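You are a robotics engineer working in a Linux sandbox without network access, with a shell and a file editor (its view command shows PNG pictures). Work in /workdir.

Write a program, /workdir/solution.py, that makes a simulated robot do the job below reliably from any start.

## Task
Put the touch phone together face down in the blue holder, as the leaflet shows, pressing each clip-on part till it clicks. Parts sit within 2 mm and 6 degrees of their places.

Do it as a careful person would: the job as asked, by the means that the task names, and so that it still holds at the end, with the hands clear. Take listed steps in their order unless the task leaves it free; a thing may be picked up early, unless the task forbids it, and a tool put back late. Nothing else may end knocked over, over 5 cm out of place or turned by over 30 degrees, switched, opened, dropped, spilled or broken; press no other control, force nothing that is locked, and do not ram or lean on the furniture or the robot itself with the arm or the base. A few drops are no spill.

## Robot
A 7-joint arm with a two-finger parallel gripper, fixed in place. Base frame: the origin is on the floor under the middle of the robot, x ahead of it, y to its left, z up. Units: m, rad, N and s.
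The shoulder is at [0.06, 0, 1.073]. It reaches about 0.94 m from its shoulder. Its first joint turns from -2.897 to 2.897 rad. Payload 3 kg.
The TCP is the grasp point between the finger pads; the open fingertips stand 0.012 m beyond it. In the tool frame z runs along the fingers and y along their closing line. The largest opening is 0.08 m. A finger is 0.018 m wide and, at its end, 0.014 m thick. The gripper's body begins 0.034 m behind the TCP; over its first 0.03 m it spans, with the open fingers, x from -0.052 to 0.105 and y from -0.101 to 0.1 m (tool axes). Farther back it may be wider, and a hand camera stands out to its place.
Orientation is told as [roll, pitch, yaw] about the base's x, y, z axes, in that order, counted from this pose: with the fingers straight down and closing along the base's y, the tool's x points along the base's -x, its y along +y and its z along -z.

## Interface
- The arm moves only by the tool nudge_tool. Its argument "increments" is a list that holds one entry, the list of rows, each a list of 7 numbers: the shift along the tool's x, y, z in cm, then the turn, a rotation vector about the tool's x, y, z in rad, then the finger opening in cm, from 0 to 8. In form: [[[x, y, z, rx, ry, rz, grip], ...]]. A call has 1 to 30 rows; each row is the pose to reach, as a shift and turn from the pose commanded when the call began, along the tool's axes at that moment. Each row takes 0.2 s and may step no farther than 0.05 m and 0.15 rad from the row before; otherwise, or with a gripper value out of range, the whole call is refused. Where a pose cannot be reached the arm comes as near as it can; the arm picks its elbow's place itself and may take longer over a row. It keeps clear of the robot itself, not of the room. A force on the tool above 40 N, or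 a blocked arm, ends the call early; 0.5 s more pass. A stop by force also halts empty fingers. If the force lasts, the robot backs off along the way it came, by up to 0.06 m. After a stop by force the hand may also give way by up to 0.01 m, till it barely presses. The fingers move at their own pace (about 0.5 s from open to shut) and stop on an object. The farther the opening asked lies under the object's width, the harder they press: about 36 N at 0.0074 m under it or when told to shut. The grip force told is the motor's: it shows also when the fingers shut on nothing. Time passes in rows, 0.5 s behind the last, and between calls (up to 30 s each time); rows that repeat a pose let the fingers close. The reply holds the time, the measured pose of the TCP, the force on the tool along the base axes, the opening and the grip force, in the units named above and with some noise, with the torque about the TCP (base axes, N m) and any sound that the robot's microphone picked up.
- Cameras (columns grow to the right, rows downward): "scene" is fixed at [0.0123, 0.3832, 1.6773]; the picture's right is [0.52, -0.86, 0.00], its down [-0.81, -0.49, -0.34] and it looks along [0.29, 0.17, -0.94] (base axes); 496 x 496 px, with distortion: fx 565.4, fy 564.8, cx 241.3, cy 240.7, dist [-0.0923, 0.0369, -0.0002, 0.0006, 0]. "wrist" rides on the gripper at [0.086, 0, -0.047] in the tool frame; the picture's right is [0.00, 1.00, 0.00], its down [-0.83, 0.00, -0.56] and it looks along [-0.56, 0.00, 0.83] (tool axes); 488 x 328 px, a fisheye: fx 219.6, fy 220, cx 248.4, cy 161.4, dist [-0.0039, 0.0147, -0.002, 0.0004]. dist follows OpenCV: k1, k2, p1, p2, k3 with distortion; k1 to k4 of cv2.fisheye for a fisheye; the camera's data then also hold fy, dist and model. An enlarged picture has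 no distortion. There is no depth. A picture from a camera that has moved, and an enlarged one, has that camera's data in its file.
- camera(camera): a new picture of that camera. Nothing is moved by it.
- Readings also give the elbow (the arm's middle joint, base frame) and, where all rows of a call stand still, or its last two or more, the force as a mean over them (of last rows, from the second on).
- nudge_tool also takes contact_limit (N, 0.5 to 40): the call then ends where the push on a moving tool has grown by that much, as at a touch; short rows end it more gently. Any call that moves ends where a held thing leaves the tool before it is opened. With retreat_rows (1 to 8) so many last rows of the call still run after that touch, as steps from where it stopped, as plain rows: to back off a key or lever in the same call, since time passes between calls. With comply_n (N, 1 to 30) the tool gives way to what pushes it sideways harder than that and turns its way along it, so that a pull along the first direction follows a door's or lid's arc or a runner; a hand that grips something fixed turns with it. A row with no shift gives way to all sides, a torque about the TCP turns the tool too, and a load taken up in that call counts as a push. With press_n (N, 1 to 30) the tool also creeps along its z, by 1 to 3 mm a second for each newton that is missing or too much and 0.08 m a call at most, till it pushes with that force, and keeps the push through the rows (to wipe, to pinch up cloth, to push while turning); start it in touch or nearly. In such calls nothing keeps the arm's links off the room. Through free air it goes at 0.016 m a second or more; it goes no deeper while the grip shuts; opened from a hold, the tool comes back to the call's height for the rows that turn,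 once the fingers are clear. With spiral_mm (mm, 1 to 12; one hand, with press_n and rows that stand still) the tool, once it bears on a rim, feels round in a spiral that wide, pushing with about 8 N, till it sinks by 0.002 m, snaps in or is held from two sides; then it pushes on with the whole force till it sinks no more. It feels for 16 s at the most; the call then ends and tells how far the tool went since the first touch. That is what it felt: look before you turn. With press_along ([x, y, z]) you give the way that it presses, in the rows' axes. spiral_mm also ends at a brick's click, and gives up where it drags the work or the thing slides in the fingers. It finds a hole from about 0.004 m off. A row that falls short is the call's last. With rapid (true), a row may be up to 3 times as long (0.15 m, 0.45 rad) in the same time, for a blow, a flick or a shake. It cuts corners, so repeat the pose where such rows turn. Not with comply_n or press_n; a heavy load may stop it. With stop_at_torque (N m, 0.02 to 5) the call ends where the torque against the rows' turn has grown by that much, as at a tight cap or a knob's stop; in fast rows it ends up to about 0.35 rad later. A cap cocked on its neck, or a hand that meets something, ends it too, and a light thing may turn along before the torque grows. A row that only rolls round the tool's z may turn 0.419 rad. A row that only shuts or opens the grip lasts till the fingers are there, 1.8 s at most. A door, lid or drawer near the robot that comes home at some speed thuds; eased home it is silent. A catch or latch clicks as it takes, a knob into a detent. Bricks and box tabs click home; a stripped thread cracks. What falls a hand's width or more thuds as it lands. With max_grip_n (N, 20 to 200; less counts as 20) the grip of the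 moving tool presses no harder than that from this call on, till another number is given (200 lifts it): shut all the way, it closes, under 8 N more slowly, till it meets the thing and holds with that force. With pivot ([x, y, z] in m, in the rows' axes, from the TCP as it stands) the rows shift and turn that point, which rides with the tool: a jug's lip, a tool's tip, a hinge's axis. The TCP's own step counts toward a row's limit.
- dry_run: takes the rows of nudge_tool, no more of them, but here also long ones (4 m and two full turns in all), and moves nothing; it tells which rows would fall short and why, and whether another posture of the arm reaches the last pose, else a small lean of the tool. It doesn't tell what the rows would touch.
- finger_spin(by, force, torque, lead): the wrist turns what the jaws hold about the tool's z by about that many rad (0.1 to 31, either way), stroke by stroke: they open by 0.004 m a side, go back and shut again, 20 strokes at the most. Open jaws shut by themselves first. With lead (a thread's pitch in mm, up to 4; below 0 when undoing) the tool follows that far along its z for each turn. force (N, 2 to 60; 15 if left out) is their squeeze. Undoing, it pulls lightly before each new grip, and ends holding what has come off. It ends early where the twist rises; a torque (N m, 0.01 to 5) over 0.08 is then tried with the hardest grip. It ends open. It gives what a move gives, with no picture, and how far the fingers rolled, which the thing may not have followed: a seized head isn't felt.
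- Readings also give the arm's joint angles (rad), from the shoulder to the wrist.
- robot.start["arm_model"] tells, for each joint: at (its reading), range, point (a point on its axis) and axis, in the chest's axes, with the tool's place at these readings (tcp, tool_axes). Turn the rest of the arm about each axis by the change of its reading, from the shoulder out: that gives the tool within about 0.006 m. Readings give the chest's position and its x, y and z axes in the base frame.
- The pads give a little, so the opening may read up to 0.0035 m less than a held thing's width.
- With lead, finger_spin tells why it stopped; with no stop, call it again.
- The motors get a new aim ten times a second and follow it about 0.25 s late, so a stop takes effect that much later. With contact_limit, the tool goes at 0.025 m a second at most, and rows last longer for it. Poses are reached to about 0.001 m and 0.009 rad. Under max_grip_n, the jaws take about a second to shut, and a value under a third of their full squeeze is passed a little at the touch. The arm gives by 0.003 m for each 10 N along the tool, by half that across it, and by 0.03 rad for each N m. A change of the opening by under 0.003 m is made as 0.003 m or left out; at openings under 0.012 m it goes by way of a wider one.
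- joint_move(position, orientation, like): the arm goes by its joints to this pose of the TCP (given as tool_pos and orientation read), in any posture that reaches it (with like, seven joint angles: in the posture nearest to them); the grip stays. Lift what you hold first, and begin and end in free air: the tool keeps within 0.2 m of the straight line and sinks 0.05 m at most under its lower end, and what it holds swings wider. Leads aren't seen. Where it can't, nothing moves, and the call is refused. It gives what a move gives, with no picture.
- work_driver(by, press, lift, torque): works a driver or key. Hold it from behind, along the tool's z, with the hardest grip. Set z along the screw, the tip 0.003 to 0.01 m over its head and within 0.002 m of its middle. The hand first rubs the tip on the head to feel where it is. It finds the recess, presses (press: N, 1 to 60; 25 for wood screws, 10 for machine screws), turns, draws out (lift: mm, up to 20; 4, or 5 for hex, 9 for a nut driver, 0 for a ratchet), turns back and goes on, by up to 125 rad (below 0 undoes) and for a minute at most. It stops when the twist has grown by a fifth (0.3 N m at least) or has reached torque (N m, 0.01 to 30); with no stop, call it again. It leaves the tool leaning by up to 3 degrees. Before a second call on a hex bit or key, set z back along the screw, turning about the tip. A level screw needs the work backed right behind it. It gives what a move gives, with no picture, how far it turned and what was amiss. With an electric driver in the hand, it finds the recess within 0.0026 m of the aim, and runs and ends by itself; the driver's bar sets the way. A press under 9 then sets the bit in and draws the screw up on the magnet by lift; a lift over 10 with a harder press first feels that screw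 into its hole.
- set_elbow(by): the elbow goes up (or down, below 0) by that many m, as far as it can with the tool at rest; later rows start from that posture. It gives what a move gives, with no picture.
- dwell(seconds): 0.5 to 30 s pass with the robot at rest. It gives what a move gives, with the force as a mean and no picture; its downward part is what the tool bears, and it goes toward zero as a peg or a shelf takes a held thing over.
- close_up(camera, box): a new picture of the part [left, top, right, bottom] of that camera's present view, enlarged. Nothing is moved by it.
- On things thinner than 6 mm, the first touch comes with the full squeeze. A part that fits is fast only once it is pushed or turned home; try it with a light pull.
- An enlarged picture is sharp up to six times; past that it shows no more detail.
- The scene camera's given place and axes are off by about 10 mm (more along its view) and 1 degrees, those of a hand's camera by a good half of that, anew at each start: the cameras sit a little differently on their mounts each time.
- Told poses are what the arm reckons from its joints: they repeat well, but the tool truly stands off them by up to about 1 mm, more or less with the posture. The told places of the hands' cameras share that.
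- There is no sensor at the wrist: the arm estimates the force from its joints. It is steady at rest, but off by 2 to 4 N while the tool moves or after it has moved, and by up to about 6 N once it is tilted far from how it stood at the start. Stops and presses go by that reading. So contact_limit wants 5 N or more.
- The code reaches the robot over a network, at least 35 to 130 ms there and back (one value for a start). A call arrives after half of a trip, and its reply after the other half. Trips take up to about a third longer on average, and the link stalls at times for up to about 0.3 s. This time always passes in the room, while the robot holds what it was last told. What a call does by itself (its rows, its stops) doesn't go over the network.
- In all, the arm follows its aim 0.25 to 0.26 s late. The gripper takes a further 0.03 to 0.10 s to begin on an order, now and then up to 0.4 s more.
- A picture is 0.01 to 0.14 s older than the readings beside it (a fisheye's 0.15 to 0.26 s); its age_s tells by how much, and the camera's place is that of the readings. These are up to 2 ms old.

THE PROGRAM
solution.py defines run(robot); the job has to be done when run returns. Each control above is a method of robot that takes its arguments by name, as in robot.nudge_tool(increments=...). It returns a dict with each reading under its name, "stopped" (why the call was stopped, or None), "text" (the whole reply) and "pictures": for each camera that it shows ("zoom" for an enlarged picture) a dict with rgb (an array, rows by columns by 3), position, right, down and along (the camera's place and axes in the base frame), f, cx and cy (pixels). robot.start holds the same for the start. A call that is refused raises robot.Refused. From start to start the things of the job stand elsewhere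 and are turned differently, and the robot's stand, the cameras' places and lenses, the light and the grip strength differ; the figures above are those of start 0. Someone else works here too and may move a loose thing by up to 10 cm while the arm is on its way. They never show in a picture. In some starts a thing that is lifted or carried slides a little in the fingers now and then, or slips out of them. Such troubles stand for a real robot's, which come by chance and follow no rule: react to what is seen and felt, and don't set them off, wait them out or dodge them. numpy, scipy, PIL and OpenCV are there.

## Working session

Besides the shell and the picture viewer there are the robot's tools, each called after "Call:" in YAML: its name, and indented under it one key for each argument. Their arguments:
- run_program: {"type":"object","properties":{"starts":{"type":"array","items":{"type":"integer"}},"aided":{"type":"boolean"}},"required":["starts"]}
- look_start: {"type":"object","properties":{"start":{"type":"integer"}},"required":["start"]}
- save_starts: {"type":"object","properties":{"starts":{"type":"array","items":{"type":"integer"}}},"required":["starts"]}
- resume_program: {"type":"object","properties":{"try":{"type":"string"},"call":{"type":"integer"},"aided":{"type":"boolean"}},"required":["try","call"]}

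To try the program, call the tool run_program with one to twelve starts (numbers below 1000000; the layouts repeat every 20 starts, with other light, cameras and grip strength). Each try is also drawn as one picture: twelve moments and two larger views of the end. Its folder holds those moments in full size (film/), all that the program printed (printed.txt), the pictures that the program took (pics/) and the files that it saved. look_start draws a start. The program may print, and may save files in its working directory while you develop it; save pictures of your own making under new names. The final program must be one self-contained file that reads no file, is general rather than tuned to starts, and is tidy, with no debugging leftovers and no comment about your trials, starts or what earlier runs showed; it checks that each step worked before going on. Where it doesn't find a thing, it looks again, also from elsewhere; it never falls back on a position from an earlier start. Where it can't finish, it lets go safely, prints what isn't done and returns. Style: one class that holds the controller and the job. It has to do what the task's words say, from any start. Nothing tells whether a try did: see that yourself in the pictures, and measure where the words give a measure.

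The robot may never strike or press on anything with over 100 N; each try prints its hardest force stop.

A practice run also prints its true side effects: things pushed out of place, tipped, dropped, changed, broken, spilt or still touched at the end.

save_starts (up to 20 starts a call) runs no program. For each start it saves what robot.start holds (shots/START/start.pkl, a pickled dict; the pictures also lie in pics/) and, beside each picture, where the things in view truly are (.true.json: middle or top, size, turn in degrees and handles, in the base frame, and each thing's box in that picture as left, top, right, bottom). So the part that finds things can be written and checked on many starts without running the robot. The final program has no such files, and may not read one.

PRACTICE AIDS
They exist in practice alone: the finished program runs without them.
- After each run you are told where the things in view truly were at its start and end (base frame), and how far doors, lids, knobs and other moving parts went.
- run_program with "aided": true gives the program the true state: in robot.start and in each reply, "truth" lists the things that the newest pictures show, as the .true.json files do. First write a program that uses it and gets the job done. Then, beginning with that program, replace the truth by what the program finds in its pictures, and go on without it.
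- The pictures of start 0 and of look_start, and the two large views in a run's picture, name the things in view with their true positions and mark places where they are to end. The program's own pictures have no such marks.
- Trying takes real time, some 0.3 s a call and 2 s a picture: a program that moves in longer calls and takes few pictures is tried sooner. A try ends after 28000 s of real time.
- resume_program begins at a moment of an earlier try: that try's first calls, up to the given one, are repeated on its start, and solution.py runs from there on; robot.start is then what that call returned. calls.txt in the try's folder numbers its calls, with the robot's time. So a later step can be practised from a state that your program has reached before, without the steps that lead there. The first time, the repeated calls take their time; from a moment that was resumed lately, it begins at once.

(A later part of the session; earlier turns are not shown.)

```bash
cd /workdir && cat build.sh && wc src/*.py && cat src/c_job.py
```

```text
#!/bin/bash
cd /workdir; cat src/a_models.py <(echo) src/b_vision.py src/c_job.py src/${1:-z_dev}.py > solution.py; python3 -m py_compile solution.py
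  187  1167  8962 src/a_models.py
  284  1727 13262 src/b_vision.py
  571  3498 28958 src/c_job.py
   81   333  3757 src/x_feel.py
   15    45   993 src/x_servo.py
   94   402  4437 src/z_dev.py
 1232  7172 60369 total


@dataclass
class Part:
    """How a part is held and where it goes; lengths in mm."""
    name: str
    base: str        # the thing that carries its seat
    seat: tuple      # in the base's frame
    turn: float      # of the hand against the part: 0 closes the jaws across the phone
    width: float     # between the jaws
    hold: float      # height of the fingertips over the part's underside
    floor: float     # the lowest the fingertips may go, in the base's frame
    top: float       # height of its top
    clips: bool = False
    period: float = 2 * np.pi   # the turn after which it looks the same


ALONG = -np.pi / 2
PARTS = [
    Part("touch panel", "holder", (0, 0, 0), 0, 58, 0.7, 0.7, 4.5),
    Part("display module", "touch panel", (0, 0, 1.4), 0, 49.6, 0.8, 5.0, 3.0),
    Part("home button", "touch panel", (-45.9, 0, 1.4), ALONG, 8, 1.0, 7.6, 3.0, period=np.pi),
    Part("earpiece", "touch panel", (45.9, 0, 1.4), ALONG, 6, 1.0, 7.6, 3.0, period=np.pi),
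    Part("main board", "touch panel", (0, 0, 4.5), 0, 49.6, -0.9, 5.0, 1.2),
    Part("camera", "main board", (44, 8, 1.2), 0, 9, 1.5, 3.7, 7.1, True, np.pi / 2),
    Part("shield can", "main board", (-2, 0, 1.2), 0, 18, 0.2, 1.8, 2.3, True, np.pi),
    Part("inner frame", "touch panel", (0, 0, 4.5), 0, 58, 0.5, 1.0, 4.5, True),
    Part("coin motor", "inner frame", (43.9, -13, 4.5), ALONG, 10, 1.0, 7.5, 3.3, period=0.01),
    Part("ringer", "inner frame", (-45.9, 0, 4.5), ALONG, 10, 1.2, 6.6, 3.8, period=np.pi),
    Part("memory card", "inner frame", (24, 15, 6.1), 0, 11, -0.9, 7.5, 1.1, True),
    Part("sim card", "inner frame", (24, -11, 6.1), 0, 25, -0.9, 7.5, 0.85, True),
    Part("battery", "inner frame", (-12, 0, 4.5), 0, 37.6, 1.2, 6.6, 4.7, True),
    Part("back cover", "inner frame", (0, 0, 5.5), 0, 58, 0.5, 1.0, 5.3, True),
]

TOOL = pose(z=0.012) @ np.diag([1.0, -1, -1, 1])   # the TCP's frame in the hand's
SHOULDER = np.array([0.06, 0.0, 1.073])
STRETCH = 0.7194       # from the shoulder to the wrist, with the elbow straight
WRIST = 0.219, 0.088   # the wrist's height over the fingertips, and its offset toward the shoulder
REACH = 0.785          # level distance from the shoulder at which the hand works with ease
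HOLDER_HEIGHT = 0.758  # a first guess; it is then felt
CRUISE = 0.026         # height of the fingertips over the holder while the hand travels
BEHIND = 0.012         # the leaflet leaves the hand this much room behind the holder's middle
PROUD = 1.3 * MM       # a clip-on part stands this much too high until it has clicked

# How far a pose may differ from the expected one: x, y, z, roll, pitch, yaw.
LYING = np.array([2 * MM, 2 * MM, 1 * MM, 0.002, 0.002, 0.05])
SEATED = np.array([0.5 * MM, 0.5 * MM, 0.1 * MM, 0.001, 0.001, 0.01])
LOOSE = np.array([1 * MM, 1 * MM, 1 * MM, 0.05, 0.05, 0.05])
HELD = np.array([1.0 * MM, 0.4 * MM, 0.15 * MM, 0.005, 0.01, 0.01])


def outward(frame):
    """The level direction from the shoulder to a pose, and the distance."""
    way = (frame[:3, 3] - SHOULDER) * (1, 1, 0)
    return way / np.linalg.norm(way), np.linalg.norm(way)


def heading(frame):
    """The hand's yaw in a pose, counted from the middle of the last joint's range."""
    way, _ = outward(frame)
    return wrap(yaw_of(frame) - np.arctan2(way[1], way[0]) - 1.25 * np.pi)


def reachable(target, spare=3 * MM):
    """A hand pose, leaned outward about the fingertips as far as the arm needs to get there."""
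    way, _ = outward(target)
    leaned = target.copy()
    for angle in np.arange(0, 0.35, 0.003):
        lean = Rotation.from_rotvec(angle * np.cross(way, UP)).as_matrix()
        leaned[:3, :3] = lean @ target[:3, :3]
        wrist = apply(leaned, WRIST[0] * UP) - WRIST[1] * lean @ way
        if np.linalg.norm(wrist - SHOULDER) < STRETCH - spare:
            break
    return leaned


def upright(frame):
    return pose(*frame[:3, 3], yaw_of(frame))


class Trouble(Exception):
    """A step that could not be done."""


class PhoneAssembler:
    """Controls the arm and does the job.

    The hand's frame lies between the fingertips, with z up and x toward the hand camera.
    """

    def __init__(self, robot):
        self.robot = robot
        self.read(robot.start)
        self.aim, self.unsure, self.opening = self.hand, False, 0.08
        self.fisheye = robot.start["pictures"]["wrist"]
        self.mount = np.linalg.inv(self.hand) @ View(self.fisheye).told
        self.correction = np.eye(4)
        self.level = HOLDER_HEIGHT
        self.overview = []      # the survey's pictures, each with the spot it shows
        self.placed = {}        # poses of the holder and of the parts in it
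        self.stands = {}        # poses of the emptied stands, by their parts
        self.pulled = {}        # how far trays were drawn forward, by the stands that served
        self.held = None        # pose of the part in the fingers, in the hand's frame
        self.clicked = False

    def note(self, *words):
        pass

    # Moving

    def read(self, reply):
        self.reply = reply
        tool = np.eye(4)
        tool[:3, :3] = Rotation.from_euler("xyz", reply["orientation"]).as_matrix() * (-1, 1, -1)
        tool[:3, 3] = reply["tool_pos"]
        self.hand = tool @ np.linalg.inv(TOOL)

    def nudge(self, steps, **options):
        rows = [[*map(float, step[:3] * 100), *map(float, step[3:]), self.opening * 100]
                for step in steps]
        self.read(self.robot.nudge_tool(increments=[rows], **options))
        self.clicked |= any(line.startswith("heard") and ("snap" in line or "click" in line)
                            for line in self.reply["text"].splitlines())

    def move(self, *targets, pace=0.03, trust=0.35, **options):
        """Goes straight through poses, `pace` a row, and tells whether it got there unstopped.

        Rows count from the commanded pose, which is not told: `aim` keeps track of it, and is
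        drawn toward the measured pose by the share `trust`.
        """
        path = [self.aim @ TOOL]
        for target in targets:
            start, step = path[-1], between(path[-1], target @ TOOL)
            count = int(max(np.linalg.norm(step[:3]) / pace, np.linalg.norm(step[3:]) / 0.12)) + 1
            path += [start @ twist(step * min(k / count, 1)) for k in range(1, count + 2)]
        for first in range(0, len(path) - 1, 24):
            rows = path[first + 1:first + 25]
            self.nudge([between(path[first], row) for row in rows + rows[-1:]], **options)
            if self.reply["stopped"]:
                self.aim, self.unsure = self.hand, True
                return False
        error = between(targets[-1], self.hand)
        if self.unsure or (trust and np.linalg.norm(error[:3]) > 2.5 * MM):
            trust, self.unsure = 1, False
        self.aim = targets[-1] @ twist(error * trust)
        return True

    def rise(self, height, pace=0.01):
        return self.move(pose(z=height) @ self.aim, pace=pace)

    def travel(self, target):
        """Goes to a pose by way of the cruising height, gently if it carries a part."""
        height = self.level + CRUISE
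        first, last = (pose(z=max(0.0, height - end[2, 3])) @ end for end in (self.aim, target))
        path = [first] if first[2, 3] > self.aim[2, 3] + 3 * MM else []
        if abs(heading(target) - heading(first)) > 2.8:
            path.append(reachable(upright(first) @ pose(yaw=(heading(target) - heading(first)) / 2)))
        if target[2, 3] < height:
            path.append(last)
        if not self.move(*path, target, pace=0.03 if self.held is None else 0.016):
            raise Trouble(f"the arm was stopped on its way: {self.reply['stopped']}")

    def settle(self, target, across, upward):
        """Comes down onto a pose, and anew while the joints stick too far off it.

        Tells whether the way was free.
        """
        for attempt in range(6):
            path = [target @ pose(z=4 * MM)] if attempt else []
            if not self.move(*path, target, pace=2.5 * MM, contact_limit=7):
                return False
            error = between(target, self.hand)
            self.note("settle", error * 1000)
            slack = 1 + 0.15 * attempt
            if np.linalg.norm(error[:2]) < across * slack and abs(error[2]) < upward * slack:
                break
        return True

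    def set_opening(self, opening, **options):
        self.opening = float(np.clip(opening, 0, 0.08))
        self.nudge([np.zeros(6)] * 6, **options)

    def feel(self, depth):
        """Lowers the hand slowly by up to `depth`; tells whether it touched something."""
        return not self.move(pose(z=-depth) @ self.aim, pace=0.7 * MM, trust=0, contact_limit=6)

    # Looking

    def snap(self, spot, radius):
        """An enlarged picture of the surroundings of a point, from where the hand is."""
        wide = View(self.fisheye)
        wide.frame = self.hand @ self.mount @ self.correction
        size = np.array(wide.rgb.shape[1::-1])
        middle = np.clip(wide.project(spot), 30, size - 30)
        half = max(30, wide.lens["f"] * np.arctan(radius / np.linalg.norm(spot - wide.frame[:3, 3])))
        corners = np.r_[np.maximum(middle - half, 0), np.minimum(middle + half, size)]
        for _ in range(3):
            reply = self.robot.close_up(camera="wrist", box=[int(c) for c in corners])
            view = View(reply["pictures"]["zoom"], self.correction)
            drift = between(self.hand @ self.mount, view.told)
            if np.linalg.norm(drift[:3] + 0.1 * np.cross(drift[3:], UP)) < 0.7 * MM:
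                self.mount = self.mount @ twist(0.07 * drift)
                break
            self.note("drift", drift * 1000)
            self.read(self.robot.dwell(seconds=0.5))
        return view

    def look(self, spot, radius, yaw, ahead, height):
        """Photographs a point with the fingertips `ahead` of it and `height` over it."""
        target = pose(*spot, yaw) @ pose(-ahead, 0, height)
        target[2, 3] = max(target[2, 3], self.level + CRUISE)
        way, distance = outward(target)
        target[:3, 3] -= way * max(0.0, distance - REACH - 0.01)
        self.opening = 0.08
        self.travel(target)
        return self.snap(spot, radius)

    def look_over(self, name, place, turn, margin=5 * MM, slanting=True):
        """Steep and slanting views of a thing, with the hand turned as it is to work there."""
        drawing, yaw = DRAWINGS[name], yaw_of(place) + turn
        middle = apply(place, (0, 0, drawing.height))
        if drawing.radius > 0.045:
            views = [self.look(apply(place, (x, 0, drawing.height)), 0.042 + margin, yaw, 0.06, 0.05)
                     for x in (-0.028, 0.028)]
        else:
            views = [self.look(middle, drawing.radius + margin, yaw, 0.065, 0.04)]
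        if slanting:
            views.append(self.look(middle, 0.8 * drawing.radius + margin, yaw, 0.0, 0.03))
        return views

    def find_holder(self):
        """Finds the holder in the scene camera's picture and confirms it from above."""
        scene = View(self.robot.start["pictures"]["scene"])
        outline = HOLDER.without(HOLDER.mark > 0)
        for _, guess in scan(outline, [scene], pose(0.4, 0.3, self.level), (0.5, 0.6),
                             np.radians(np.arange(0, 180, 4)), 3 * MM, count=6):
            colours, seen = scene.sample(apply(guess, outline.points * 0.7)[None])
            if np.mean(likeness(tone(colours), "blue") * seen) < 0.3:
                continue
            if guess[:3, 1] @ outward(guess)[0] < 0:
                guess = guess @ pose(yaw=np.pi)
            view = self.look(guess[:3, 3], 0.11, yaw_of(guess) + ALONG, 0.02, 0.15)
            guesses = [guess @ pose(z=z * MM, yaw=turn) for z in (-5, 0, 5) for turn in (0, np.pi)]
            score, place = best_match(HOLDER, [view], guesses, (0.05, 0.05),
                                      turns_within(HOLDER, 0.14, MM), MM)
            self.note("holder", score, place[:3, 3] * 1000, np.degrees(yaw_of(place)), outward(place)[1] * 1000)
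            if score > 0.42:
                return place
        raise Trouble("the holder was not found")

    def calibrate_camera(self, holder):
        """Feels the holder's height, then fits the camera's mounting to views of the holder."""
        self.opening = 0.0
        above = pose(z=0.04) @ reachable(holder @ pose(y=-0.012, z=-0.02), 5 * MM)
        self.travel(above)
        if not self.feel(0.04):
            raise Trouble("the holder's top was not felt")
        self.level = self.hand[2, 3] - self.sag()
        self.note("level", self.level, self.reply["ft_force"])
        holder[2, 3] = self.level
        views = []
        for turn in (0.3, ALONG):
            for x, ahead, height in ((0.0, 0.07, 0.11), (0.03, 0.06, 0.05), (-0.03, 0.06, 0.05),
                                     (0.02, -0.01, 0.04), (0.0, -0.02, 0.09)):
                views.append(self.look(apply(holder, (x, 0, 0)), 0.075, yaw_of(holder) + turn,
                                       ahead, height))
        self.correction, result = calibrate(HOLDER, views, holder)
        self.note("calibrated", between(np.eye(4), self.correction) * 1000, result)
        if result.quality < 0.55:
            raise Trouble("the hand camera could not be calibrated")
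        self.placed["holder"] = upright(result.place)

    def sag(self):
        """How far the lowest corner of the leaning fingertips lies under their middle."""
        return np.abs(self.hand[2, :2]) @ (0.007, self.reply["grip_width"] / 2 + 0.01)

    def survey(self):
        """Photographs the work area from above."""
        spots = [self.placed["holder"] @ pose(x, y, -2 * MM)
                 for y, xs in ((-0.01, (0.2, 0.01, -0.18)), (-0.14, (-0.18, 0.01, 0.2))) for x in xs]
        self.overview = [(spot, self.look(spot[:3, 3], 0.115, yaw_of(spot) + ALONG, 0.03, 0.15))
                         for spot in spots]

    def candidates(self, name, pictures, half, astray):
        """The likeliest places of a thing in pictures from above, best first."""
        drawing, holder = DRAWINGS[name], self.placed["holder"]
        cell = (1.5 if drawing.radius > 0.025 else 0.8) * MM
        turns = turns_within(drawing, np.pi if astray else 0.2, cell)
        peaks = [peak for spot, view in pictures for z in ((-12, 0, 12) if astray else (0,))
                 for peak in scan(drawing, [view], spot @ pose(z=z * MM), half, turns, cell, 2)]
        chosen = []
        for score, place in sorted(peaks, key=lambda peak: -peak[0]):
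            apart = all(np.linalg.norm(between(place, other)[:2]) > 0.012 for _, other in chosen)
            if score > 0.4 and apart and between(holder, place)[1] < 0.08:
                chosen.append((score, place))
        self.note("candidates", name, " ".join("%.2f%s" % (s, between(holder, p)[[0, 1, 2, 5]] * 1000) for s, p in chosen[:3]))
        return [place for _, place in chosen[:3]]

    def match(self, name, views, guess, half, heights, spread=None):
        """Searches views for a thing round a guess, and measures it; None if it is not there."""
        drawing = DRAWINGS[name]
        cell = (0.6 if drawing.radius > 0.025 else 0.3) * MM
        score, near = best_match(drawing, views, [guess @ pose(z=z * MM) for z in heights],
                                 (half, half), turns_within(drawing, 0.15, cell), cell)
        if spread is None:
            result = fit_aslant(drawing, views, near)
            score, _ = scan(drawing, views, result.place, (cell, cell), [0], cell)[0]
        else:
            result = fit(drawing, views, near, spread, reach=0.8 * MM)
        self.note("match", name, score, between(guess, result.place) * 1000, result)
        return result.place if score > 0.55 and result.quality > 0.7 and result.weakest > 0.5 else None

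    def right_way_round(self, part, place):
        """Of the poses in which a part looks the same, the one nearest to the holder's turn."""
        turn = wrap(yaw_of(place) - yaw_of(self.placed["holder"]))
        return place @ pose(yaw=wrap(turn, part.period) - turn)

    def measure(self, part, guess, astray):
        """The exact pose of a loose part that is about at `guess`, or None."""
        guess = self.right_way_round(part, guess)
        place = None
        if astray:
            guess[2, 3] = self.level - 3 * MM
            views = self.look_over(part.name, guess, part.turn, 15 * MM)
            place = self.match(part.name, views, guess, 12 * MM, np.arange(-16, 18, 1.2))
        else:
            views = self.look_over(part.name, guess, part.turn, 7 * MM)
            place = self.match(part.name, views, guess, 6 * MM, np.arange(-1.6, 1.7, 0.8), LYING)
        return None if place is None else self.right_way_round(part, place)

    def guesses(self, part, last_seen):
        """Places to look for a part at, likeliest first, and whether it would lie astray there."""
        if last_seen is not None:
            spot = pose(*last_seen[:2, 3], self.level - 2 * MM, yaw_of(self.placed["holder"]))
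            radius = DRAWINGS[part.name].radius + 0.04
            for turn in (ALONG, 0):
                view = self.look(spot[:3, 3], radius, yaw_of(spot) + turn, 0.08, radius + 0.01)
                for guess in self.candidates(part.name, [(spot, view)], (0.04, 0.04), True)[:2]:
                    yield guess, True
        elif self.overview:
            for guess in self.candidates(part.name, self.overview, (0.115, 0.1), False)[:1]:
                yield guess, False
        for astray in (False, True):
            self.survey()
            for guess in self.candidates(part.name, self.overview, (0.115, 0.1), astray):
                yield guess, astray

    def locate(self, part, last_seen):
        """The exact pose of a part, brought within reach."""
        for guess, astray in self.guesses(part, last_seen):
            place = self.measure(part, guess, astray)
            shift = None if place is None or astray else self.bring_near(place)
            if shift is not None:
                place = self.measure(part, shift @ place, astray)
            if place is not None:
                if not astray:
                    self.stands.setdefault(part.name, upright(place))
                return place
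        raise Trouble(f"the {part.name} was not found")

    # Trays

    def bring_near(self, place):
        """Draws a part's tray forward if the part is out of reach or too near the leaflet."""
        holder = self.placed["holder"]
        forward = -holder[:3, 1]
        x, y = between(holder, place)[:2]
        distance = max(0.0, y - BEHIND)
        while outward(pose(*forward * distance) @ place)[1] > REACH and distance < 0.13:
            distance += 2 * MM
        name = "touch panel" if x < 0 else "inner frame"
        if distance < 3 * MM or name not in self.stands or abs(x) < 0.1:
            return None
        self.note("pull", distance)
        self.slide_tray(name, forward * distance)
        return pose(*forward * distance)

    def find_stand(self, name):
        """The exact pose of a part's empty stand."""
        expected = self.stands[name]
        for attempt in range(3):
            guess = expected
            if attempt:
                self.survey()
                found = self.candidates("stand", self.overview, (0.115, 0.1), False)
                guess = min(found, default=expected,
                            key=lambda place: np.linalg.norm(between(expected, place)[:2]))
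            views = self.look_over("stand", guess, 0, 10 * MM, slanting=False)
            place = self.match("stand", views, guess, 8 * MM, [0], LYING)
            if place is not None:
                return pose(*place[:2, 3], expected[2, 3], yaw_of(place))
        raise Trouble(f"the stand of the {name} was not found")

    def slide_tray(self, name, way):
        """Grips an empty stand and moves its tray along the table."""
        stand = self.find_stand(name)
        self.opening = 0.06
        self.travel(reachable(pose(z=8 * MM) @ stand))
        self.feel(13 * MM)
        self.set_opening(0, max_grip_n=20)
        width = self.reply["grip_width"]
        self.note("stand", width)
        moved = 0.032 < width < 0.039 and self.move(pose(*way) @ self.aim, pace=0.008, trust=0)
        self.set_opening(width + 0.012)
        self.rise(0.02)
        self.overview = []
        if not moved:
            raise Trouble(f"the tray of the {name} could not be moved")
        for other, place in self.stands.items():
            if abs(between(stand, place)[0]) < 0.04:
                self.stands[other] = pose(*way) @ place
        self.stands[name] = pose(*way) @ stand
        self.pulled[name] = self.pulled.get(name, 0) + way

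    # Parts

    def gripping(self, part):
        return abs(self.reply["grip_width"] / MM - part.width + 1) < 2.5

    def pick(self, part, place):
        """Grips a part, with the hand set square to it, and lifts it."""
        grip = reachable(place @ pose(z=part.hold * MM, yaw=part.turn))
        self.opening = min(0.08, (part.width + 10) * MM)
        self.travel(grip @ pose(z=0.012))
        if not self.settle(grip, 0.7 * MM, 0.3 * MM):
            self.note("touched", between(place, self.hand) * 1000)
            if between(place, self.hand)[2] > max(0.6 * part.top, 0.8) * MM:
                raise Trouble(f"the fingers found no room beside the {part.name}")
        x, _, z = between(self.hand, place)[:3]
        self.set_opening(0, max_grip_n=20)
        self.held = pose(x, 0, z, -part.turn)
        self.note("gripped", part.name, self.reply["grip_width"], self.reply["grip_force"], self.reply["ft_force"], self.held[:3, 3] * 1000)
        if not (self.gripping(part) and self.rise(6 * MM, pace=2 * MM) and self.rise(0.02)):
            raise Trouble(f"the {part.name} was not lifted")

    def look_at_held(self, part):
        """Measures a part in the fingers, leaving out the edges that the pads cover."""
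        if not self.gripping(part):
            raise Trouble(f"the {part.name} is not in the fingers")
        drawing, place = DRAWINGS[part.name], self.hand @ self.held
        x, y, _ = apply(self.held, drawing.points).T
        drawing = drawing.without((np.abs(y) > (part.width / 2 - 0.9) * MM) & (np.abs(x) < 0.025))
        view = self.snap(apply(place, (0, 0, drawing.height)), 0.85 * drawing.radius + 7 * MM)
        view.frame, place = self.hand @ self.mount @ self.correction, self.hand @ self.held
        order = [0, 1, 2, 3, 4, 5] if part.turn == 0 else [1, 0, 2, 4, 3, 5]
        cell = (0.6 if drawing.radius > 0.025 else 0.3) * MM
        score, near = scan(drawing, [view], place, np.array([8 * MM, MM])[order[:2]], [0], cell)[0]
        result = fit(drawing, [view], near, HELD[order], prior=place)
        self.note("held", part.name, self.reply["grip_width"], score, between(place, result.place) * 1000, result)
        self.held = np.linalg.inv(self.hand) @ result.place
        if np.linalg.norm(between(place, result.place)[:3]) > 2 * MM or result.quality < 0.45:
            raise Trouble(f"the {part.name} has slid in the fingers")

    def seat_of(self, part):
        return self.placed[part.base] @ pose(*np.multiply(part.seat, MM))

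    def put(self, part):
        """Carries a part over its seat, lowers it as far as the fingers have room, and lets go."""
        seat = self.seat_of(part) @ pose(z=PROUD * part.clips)
        self.look_at_held(part)
        self.travel(pose(z=0.014) @ reachable(seat @ np.linalg.inv(self.held)))
        self.look_at_held(part)
        down = seat @ np.linalg.inv(self.held)
        floor = apply(self.placed[part.base], (0, 0, part.floor * MM))[2]
        lowest = max(down[2, 3], floor) + np.abs(reachable(down)[2, :2] - down[2, :2]) @ (0.007, part.width * MM / 2 + 0.005)
        start = max(down[2, 3] + (8 if part.base == "holder" else 4.5) * MM, lowest + 2 * MM)
        if not self.settle(pose(z=start - down[2, 3]) @ reachable(down), 0.3 * MM, MM):
            raise Trouble(f"the {part.name} met something over its seat")
        if not self.gripping(part):
            raise Trouble(f"the {part.name} is not in the fingers")
        touched = self.feel(self.hand[2, 3] - lowest)
        self.note("lowered", part.name, touched, between(down, self.hand) * 1000, (self.hand[2, 3] - lowest) * 1000, self.reply["ft_force"])
        self.release(part)

    def release(self, part):
        self.set_opening((part.width + 5) * MM)
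        self.held = None
        self.rise(8 * MM, pace=3 * MM)

    def set_down(self, part):
        """Lays the part in the fingers on a stand, if there is one in them, and opens them."""
        if self.held is not None and self.reply["grip_width"] > 3 * MM:
            own = part.hold < 0 or DRAWINGS[part.name].radius > 0.025
            stand = self.stands.get(part.name if own else "touch panel")
            if stand is not None:
                down = reachable(upright(stand @ np.linalg.inv(self.held)))
                try:
                    self.travel(pose(z=0.014) @ down)
                    self.feel(0.013)
                except Trouble:
                    pass
        self.release(part)

    def inspect(self, part):
        """The pose of a part if it lies in its seat, else None."""
        seat = self.seat_of(part)
        views = self.look_over(part.name, seat, part.turn)
        place = self.match(part.name, views, seat, 4 * MM, np.arange(0, 4.1, 0.7), LOOSE)
        if place is None:
            return None
        place = self.right_way_round(part, place)
        points = DRAWINGS[part.name].points
        offsets = apply(np.linalg.inv(seat) @ place, points) - points
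        self.note("seated", part.name, np.abs(offsets).max(axis=0) * 1000)
        if np.abs(offsets[:, :2]).max() > 1.8 * MM or offsets[:, 2].max() > 1.3 * MM + PROUD * part.clips:
            return None
        return place

    def press(self, part):
        """Presses a part with the shut fingertips, harder step by step, till it clicks."""
        face = self.seat_of(part) @ pose(z=part.top * MM)
        over = pose(z=0.024) @ reachable(pose(z=-0.02) @ face, 5 * MM)
        self.opening = 0.0
        self.travel(pose(z=4 * MM) @ over)
        self.settle(over, MM, MM)
        rest = np.array(self.reply["ft_force"])
        step = np.array([0, 0, -6.5 * MM])
        for force in (12, 18, 23, 27, 30, 33, 34, 34):
            self.unsure = False
            stopped = not self.move(pose(*step) @ self.aim, pace=1.5 * MM, trust=0)
            felt = np.array(self.reply["ft_force"]) - rest
            self.note("press", part.name, (self.hand[2, 3] - face[2, 3]) * 1000, felt, self.clicked)
            if self.clicked or stopped or self.hand[2, 3] < face[2, 3] - 3 * MM:
                break
            step = np.r_[felt[:2] * 0.12, max(felt[2] - force, -10) * 0.4] * MM
        self.unsure = True
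        self.move(pose(z=face[2, 3] + 0.015 - self.aim[2, 3]) @ self.aim, pace=4 * MM)

    def refresh_base(self, part):
        """Measures the thing that carries a part's seat, as pressing may have shifted it."""
        name = part.base
        views = self.look_over(name, self.placed[name], part.turn, slanting=False)
        result = fit(DRAWINGS[name], views, self.placed[name], SEATED)
        self.note("base", name, between(self.placed[name], result.place) * 1000, result)
        self.placed[name] = pose(*result.place[:2, 3], self.placed[name][2, 3], yaw_of(result.place))

    def fit_part(self, part):
        """Brings a part home, taking it anew from wherever it lies until it is there."""
        last_seen = None
        for _ in range(6):
            self.refresh_base(part)
            place = self.locate(part, last_seen)
            self.clicked = False
            try:
                self.pick(part, place)
                self.put(part)
            except Trouble as trouble:
                self.note("TROUBLE", trouble, between(self.placed["holder"], self.hand) * 1000)
                self.set_down(part)
            last_seen, seat = self.hand, self.seat_of(part)
            near = np.linalg.norm(between(seat, last_seen)[:2]) < 0.02
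            place = self.inspect(part) if near else None
            if place is not None and part.clips:
                self.press(part)
            if place is not None and (self.clicked or not part.clips):
                x, y, _, _, _, turn = between(seat, place)
                self.placed[part.name] = seat @ pose(x, y, 0, turn)
                return
        raise Trouble(f"the {part.name} could not be brought home")

    def do_job(self):
        self.calibrate_camera(self.find_holder())
        for part in PARTS:
            self.fit_part(part)
        self.tidy_up()

    def tidy_up(self):
        for name, way in list(self.pulled.items()):
            self.slide_tray(name, -way)
        self.travel(self.placed["holder"] @ pose(0, -0.1, 0.15))
```

```bash
cd /workdir && cat src/b_vision.py
```

```text
def pose(x=0.0, y=0.0, z=0.0, yaw=0.0):
    c, s = np.cos(yaw), np.sin(yaw)
    return np.array([[c, -s, 0, x], [s, c, 0, y], [0, 0, 1, z], [0, 0, 0, 1.0]])


def twist(six):
    """The pose given by a shift and a rotation vector."""
    out = np.eye(4)
    out[:3, 3], out[:3, :3] = six[:3], Rotation.from_rotvec(six[3:6]).as_matrix()
    return out


def between(a, b):
    """Shift and rotation vector that lead from pose a to pose b, in a's axes."""
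    step = np.linalg.inv(a) @ b
    return np.r_[step[:3, 3], Rotation.from_matrix(step[:3, :3]).as_rotvec()]


def apply(frame, points):
    return np.asarray(points) @ frame[:3, :3].T + frame[:3, 3]


def yaw_of(frame):
    return np.arctan2(frame[1, 0], frame[0, 0])


def wrap(angle, period=2 * np.pi):
    return (angle + period / 2) % period - period / 2


class View:
    """A picture with its lens; `frame` is the camera's pose, `told` that pose uncorrected."""

    def __init__(self, picture, correction=np.eye(4)):
        self.lens = picture
        self.rgb = picture["rgb"].astype(np.float32)
        self.told = np.eye(4)
        axes = np.column_stack([picture["right"], picture["down"], picture["along"]])
        self.told[:3, :3] = Rotation.from_matrix(axes).as_matrix()
        self.told[:3, 3] = picture["position"]
        self.frame = self.told @ correction

    def project(self, points, frame=None):
        frame = self.frame if frame is None else frame
        local = (points - frame[:3, 3]) @ frame[:3, :3]
        flat = local[..., :2] / np.maximum(local[..., 2:], 1e-3)
        lens = self.lens
        if "dist" in lens:
            r = np.linalg.norm(flat, axis=-1, keepdims=True) + 1e-9
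            k = lens["dist"]
            if lens["model"] == "fisheye":
                a = np.arctan(r)
                flat = flat * a / r * np.polyval([k[3], k[2], k[1], k[0], 1], a * a)
            else:
                flat = flat * np.polyval([k[4], k[1], k[0], 1], np.minimum(r * r, 1))
        return flat * (lens["f"], lens.get("fy", lens["f"])) + (lens["cx"], lens["cy"])

    def sample(self, points):
        """Colours at a 2-d array of points, and whether each point is in the picture."""
        pixels = self.project(points).astype(np.float32)
        rows, columns = self.rgb.shape[:2]
        seen = np.all((pixels > 1) & (pixels < (columns - 2, rows - 2)), axis=-1)
        return cv2.remap(self.rgb, pixels, None, cv2.INTER_LINEAR,
                         borderMode=cv2.BORDER_REPLICATE), seen


def edge_map(views, middle, half, cell):
    """Colour edges of about unit strength, and tones, on a grid round the pose `middle`."""
    xs, ys = (np.arange(-h, h + 1) * cell for h in half)
    grid = apply(middle, np.stack([*np.meshgrid(xs, ys), np.zeros((len(ys), len(xs)))], axis=-1))
    edges, tones, weight = (np.zeros(grid.shape[:2] + (n,), np.float32) for n in (6, 3, 1))
    for view in views:
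        colours, seen = view.sample(grid)
        level = tone(cv2.GaussianBlur(colours, (0, 0), 0.9))
        slope = np.dstack([cv2.Sobel(level, -1, 1, 0), cv2.Sobel(level, -1, 0, 1)]) / 8
        slope /= np.linalg.norm(slope, axis=-1, keepdims=True) + 0.03
        edges += slope * seen[..., None]
        tones += tone(colours) * seen[..., None]
        weight += seen[..., None]
    return edges / np.maximum(weight, 1), tones / np.maximum(weight, 1)


def likeness(tones, colour):
    """How well tones match a named colour, from 0 to 1; tint counts more than brightness."""
    difference = tones - tone(COLOURS[colour])
    bright = difference.mean(axis=-1)
    tint = np.sum((difference - bright[..., None]) ** 2, axis=-1)
    return np.exp(-tint / 0.1 - bright ** 2 / 0.9)


def scan(drawing, views, middle, half, turns, cell, count=1):
    """The best few poses of a drawing in the plane of `middle`, within `half`, with scores."""
    rim = int(drawing.radius / cell) + 3
    nx, ny = (round(h / cell) for h in half)
    heights = dict(zip(drawing.mark, drawing.points[:, 2]))
    maps = {height: edge_map(views, middle @ pose(z=height), (nx + rim, ny + rim), cell)
            for height in set(heights.values())}
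    edges = {index: maps[height][0] for index, height in heights.items()}
    fills = {index: likeness(maps[height][1], drawing.inside[index])
             for index, height in heights.items()}
    picked, filled = drawing.spread_out(96), drawing.spread_out(48)
    inner = drawing.points[filled] - drawing.normals[filled] * max(0.6 * MM, 0.9 * cell)
    best = np.full((2 * ny + 1, 2 * nx + 1), -1, np.float32)
    best_turn = np.zeros_like(best)
    for turn in turns:
        axes = pose(yaw=turn)[:2, :2]
        normals = drawing.normals[picked, :2] @ axes.T
        wanted = (normals[:, :, None] * drawing.contrast[picked, None, :]).reshape(-1, 1, 6)
        score = np.zeros_like(best)
        cells = np.round(drawing.points[picked, :2] @ axes.T / cell).astype(int) + rim
        for (i, j), index, weights in zip(cells, drawing.mark[picked], wanted * 0.65 / len(picked)):
            score += cv2.transform(edges[index][j:j + 2 * ny + 1, i:i + 2 * nx + 1], weights)
        cells = np.round(inner[:, :2] @ axes.T / cell).astype(int) + rim
        for (i, j), index in zip(cells, drawing.mark[filled]):
            score += fills[index][j:j + 2 * ny + 1, i:i + 2 * nx + 1] * (0.35 / len(filled))
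        best_turn[score > best] = turn
        best = np.maximum(best, score)
    peaks = []
    for _ in range(count):
        j, i = np.unravel_index(best.argmax(), best.shape)
        peaks.append((float(best[j, i]),
                      middle @ pose((i - nx) * cell, (j - ny) * cell, yaw=best_turn[j, i])))
        cv2.circle(best, (int(i), int(j)), int(0.6 * rim) + 2, -1, -1)
    return peaks


def best_match(drawing, views, guesses, half, turns, cell):
    """The best score and pose from scans round several guesses, such as at several heights."""
    return max((scan(drawing, views, guess, half, turns, cell)[0] for guess in guesses),
               key=lambda peak: peak[0])


def turns_within(drawing, angle, cell):
    """Turns up to `angle` either way, so close that no edge moves by much more than a cell."""
    count = int(np.ceil(angle * drawing.radius / (1.5 * cell)))
    return np.linspace(-angle, angle, 2 * count + 1)


@dataclass
class Edges:
    """Where a drawing's sample points were found in one view."""
    view: View
    points: np.ndarray
    pixels: np.ndarray
    across: np.ndarray
    index: np.ndarray
    expected: np.ndarray

    def misfit(self, place, camera):
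        """Distance of each point from its edge, in mm across the line of sight."""
        pixels = self.view.project(apply(place, self.points), camera)
        return np.sum((pixels - self.pixels) * self.across, axis=1)


def find_edges(drawing, view, place, reach):
    """Looks up to `reach` either side of each expected edge for the right step in colour."""
    own = drawing.seen_from(apply(np.linalg.inv(place), view.frame[:3, 3]))
    points = apply(place, own)
    normals = drawing.normals @ place[:3, :3].T
    along = np.cross(place[:3, 2], normals)
    sight = view.frame[:3, 3] - points
    wall_shown = drawing.wall * np.sum(normals * sight, axis=1) / np.abs(sight @ place[:3, 2])
    pixel = np.linalg.norm(sight, axis=1).mean() / view.lens["f"]
    step = max(0.6 * pixel, reach / 25)
    count = int(reach / step) + 4
    offsets = np.arange(-count, count + 1) * step
    lines = points[:, None] + offsets[:, None] * normals[:, None]
    strips = [view.sample(lines + side * pixel * along[:, None]) for side in (-1.5, 0, 1.5)]
    profile = cv2.GaussianBlur(np.mean([s[0] for s in strips], axis=0), (5, 1), 1.0)
    usable = strips[1][1].all(axis=1) & (wall_shown < 0.2 * MM)

    change = tone(profile[:, 4:]) - tone(profile[:, :-4])
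    size = np.linalg.norm(change, axis=-1)
    aligned = np.sum(change * drawing.contrast[:, None], axis=-1)
    strength = np.where(drawing.any_colour[:, None], size, np.where(aligned > 0.6 * size, aligned, 0))
    slope = np.linalg.norm(profile[:, 3:-1] - profile[:, 1:-3], axis=-1)
    peak = (slope[:, 1:-1] >= slope[:, :-2]) & (slope[:, 1:-1] > slope[:, 2:])
    strength = strength[:, 1:-1] * peak
    nearness = np.exp(-0.5 * (offsets[3:-3] / reach) ** 2)
    rows, k = np.arange(len(points)), (np.sqrt(strength) * nearness).argmax(axis=1)
    left, top, right = (slope[rows, k + i] for i in range(3))
    found = offsets[k + 3] + step * 0.5 * (left - right) / np.minimum(left - 2 * top + right, -1e-6)

    index = np.flatnonzero(usable & (strength[rows, k] > 0.06))
    spots = points[index] + found[index, None] * normals[index]
    pixels = view.project(spots)
    tangent = view.project(spots + MM * along[index]) - pixels
    across = tangent[:, ::-1] * (1, -1) / np.linalg.norm(tangent, axis=1, keepdims=True)
    return Edges(view, own[index], pixels, across * pixel / MM, index, usable)


def robust_step(misfits, x, tolerance):
    """Improves the unknowns x, each in units of its expected size; stray edges count little."""
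    first = misfits(x)
    slopes = np.column_stack([(misfits(x + step) - first) / 0.01 for step in 0.01 * np.eye(len(x))])
    change = np.zeros(len(x))
    for width in tolerance * np.array([4, 3, 2, 1.5, 1, 1, 1, 1]):
        weights = 1 / (1 + ((first + slopes @ change) / width) ** 2) ** 2 / EDGE_NOISE ** 2
        change = -np.linalg.solve((slopes.T * weights) @ slopes + np.eye(len(x)),
                                  (slopes.T * weights) @ first + x)
    return x + change


def shaken(camera, wobble):
    """A camera's pose, turned a little: its told pose is unsteady by about SHAKE."""
    return camera @ twist(np.r_[0, 0, 0, wobble * SHAKE, 0])


def calibrate(drawing, views, place):
    """The hand camera's mounting error, and the pose of a level thing of known height."""
    spread = np.array([5 * MM] * 3 + [0.012] * 3 + [10 * MM, 10 * MM, 0.02 * MM, 0.002, 0.002, 0.05])

    def unpack(x):
        return twist(x[:6] * spread[:6]), place @ twist(x[6:12] * spread[6:])

    def misfits(x):
        correction, spot = unpack(x)
        return np.concatenate([edges.misfit(spot, shaken(edges.view.told @ correction, wobble))
                               for edges, wobble in zip(found, x[12:].reshape(-1, 2))])

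    x = np.zeros(12 + 2 * len(views))
    found = []
    for view in views:
        _, near = scan(drawing, [view], place, (0.015, 0.015), turns_within(drawing, 0.05, MM), MM)[0]
        near = fit(drawing, [view], near, np.array([3 * MM, 3 * MM, 6 * MM, 0.015, 0.015, 0.04]),
                   reach=4 * MM)
        found += near.found
    for tolerance in (5, 1, 0.3):
        x = robust_step(misfits, x, tolerance)
    for radius in (1.0, 0.5, 0.35):
        correction, spot = unpack(x)
        for view in views:
            view.frame = view.told @ correction
        found = [find_edges(drawing, view, spot, radius * MM) for view in views]
        x = robust_step(misfits, x, radius / 2)
    correction, spot = unpack(x)
    return correction, Fit.judge(drawing, spot, found, misfits(x))


@dataclass
class Fit:
    """A measured pose, and the shares of the edges in view that agree with it."""
    place: np.ndarray
    quality: float   # of all edges
    weakest: float   # of the mark that agrees least
    found: list

    @classmethod
    def judge(cls, drawing, place, found, misfits):
        marks = np.concatenate([drawing.mark[edges.index] for edges in found])
        agreeing = np.bincount(marks[np.abs(misfits) < 0.2], minlength=len(drawing.inside))
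        expected = sum(np.bincount(drawing.mark[edges.expected], minlength=len(drawing.inside))
                       for edges in found)
        return cls(place, agreeing.sum() / max(expected.sum(), 10),
                   np.min((agreeing + 1) / (expected + 1)), found)


def fit(drawing, views, start, spread, prior=None, reach=MM):
    """Refines the pose `start` of a drawing, held to `prior` by the deviations `spread`."""
    prior = start if prior is None else prior

    def misfits(x):
        place = prior @ twist(x[:6] * spread)
        return np.concatenate([edges.misfit(place, shaken(edges.view.frame, wobble))
                               for edges, wobble in zip(found, x[6:].reshape(-1, 2))])

    x = np.r_[between(prior, start) / spread, np.zeros(2 * len(views))]
    for radius in (reach, reach * 0.65, 0.5 * MM, 0.4 * MM):
        found = [find_edges(drawing, view, prior @ twist(x[:6] * spread), radius) for view in views]
        x = robust_step(misfits, x, radius / MM / 2)
    return Fit.judge(drawing, prior @ twist(x[:6] * spread), found, misfits(x))




def fit_aslant(drawing, views, level):
    """Fits a thing that may lie aslant, starting from several tilts of its best level pose."""
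    spread = np.array([5 * MM, 5 * MM, 5 * MM, 0.15, 0.15, 0.1])
    tilt, reach = min(0.3, 8 * MM / drawing.radius), MM + 0.05 * drawing.radius
    results = []
    for roll, pitch in itertools.product((0, -tilt, tilt), repeat=2):
        rough = fit(drawing, views, level @ twist([0, 0, 0, roll, pitch, 0]), spread, reach=reach)
        results.append(fit(drawing, views, rough.place, spread, reach=reach / 2))
    return max(results, key=lambda result: round(result.quality + result.weakest / 3, 1))
```

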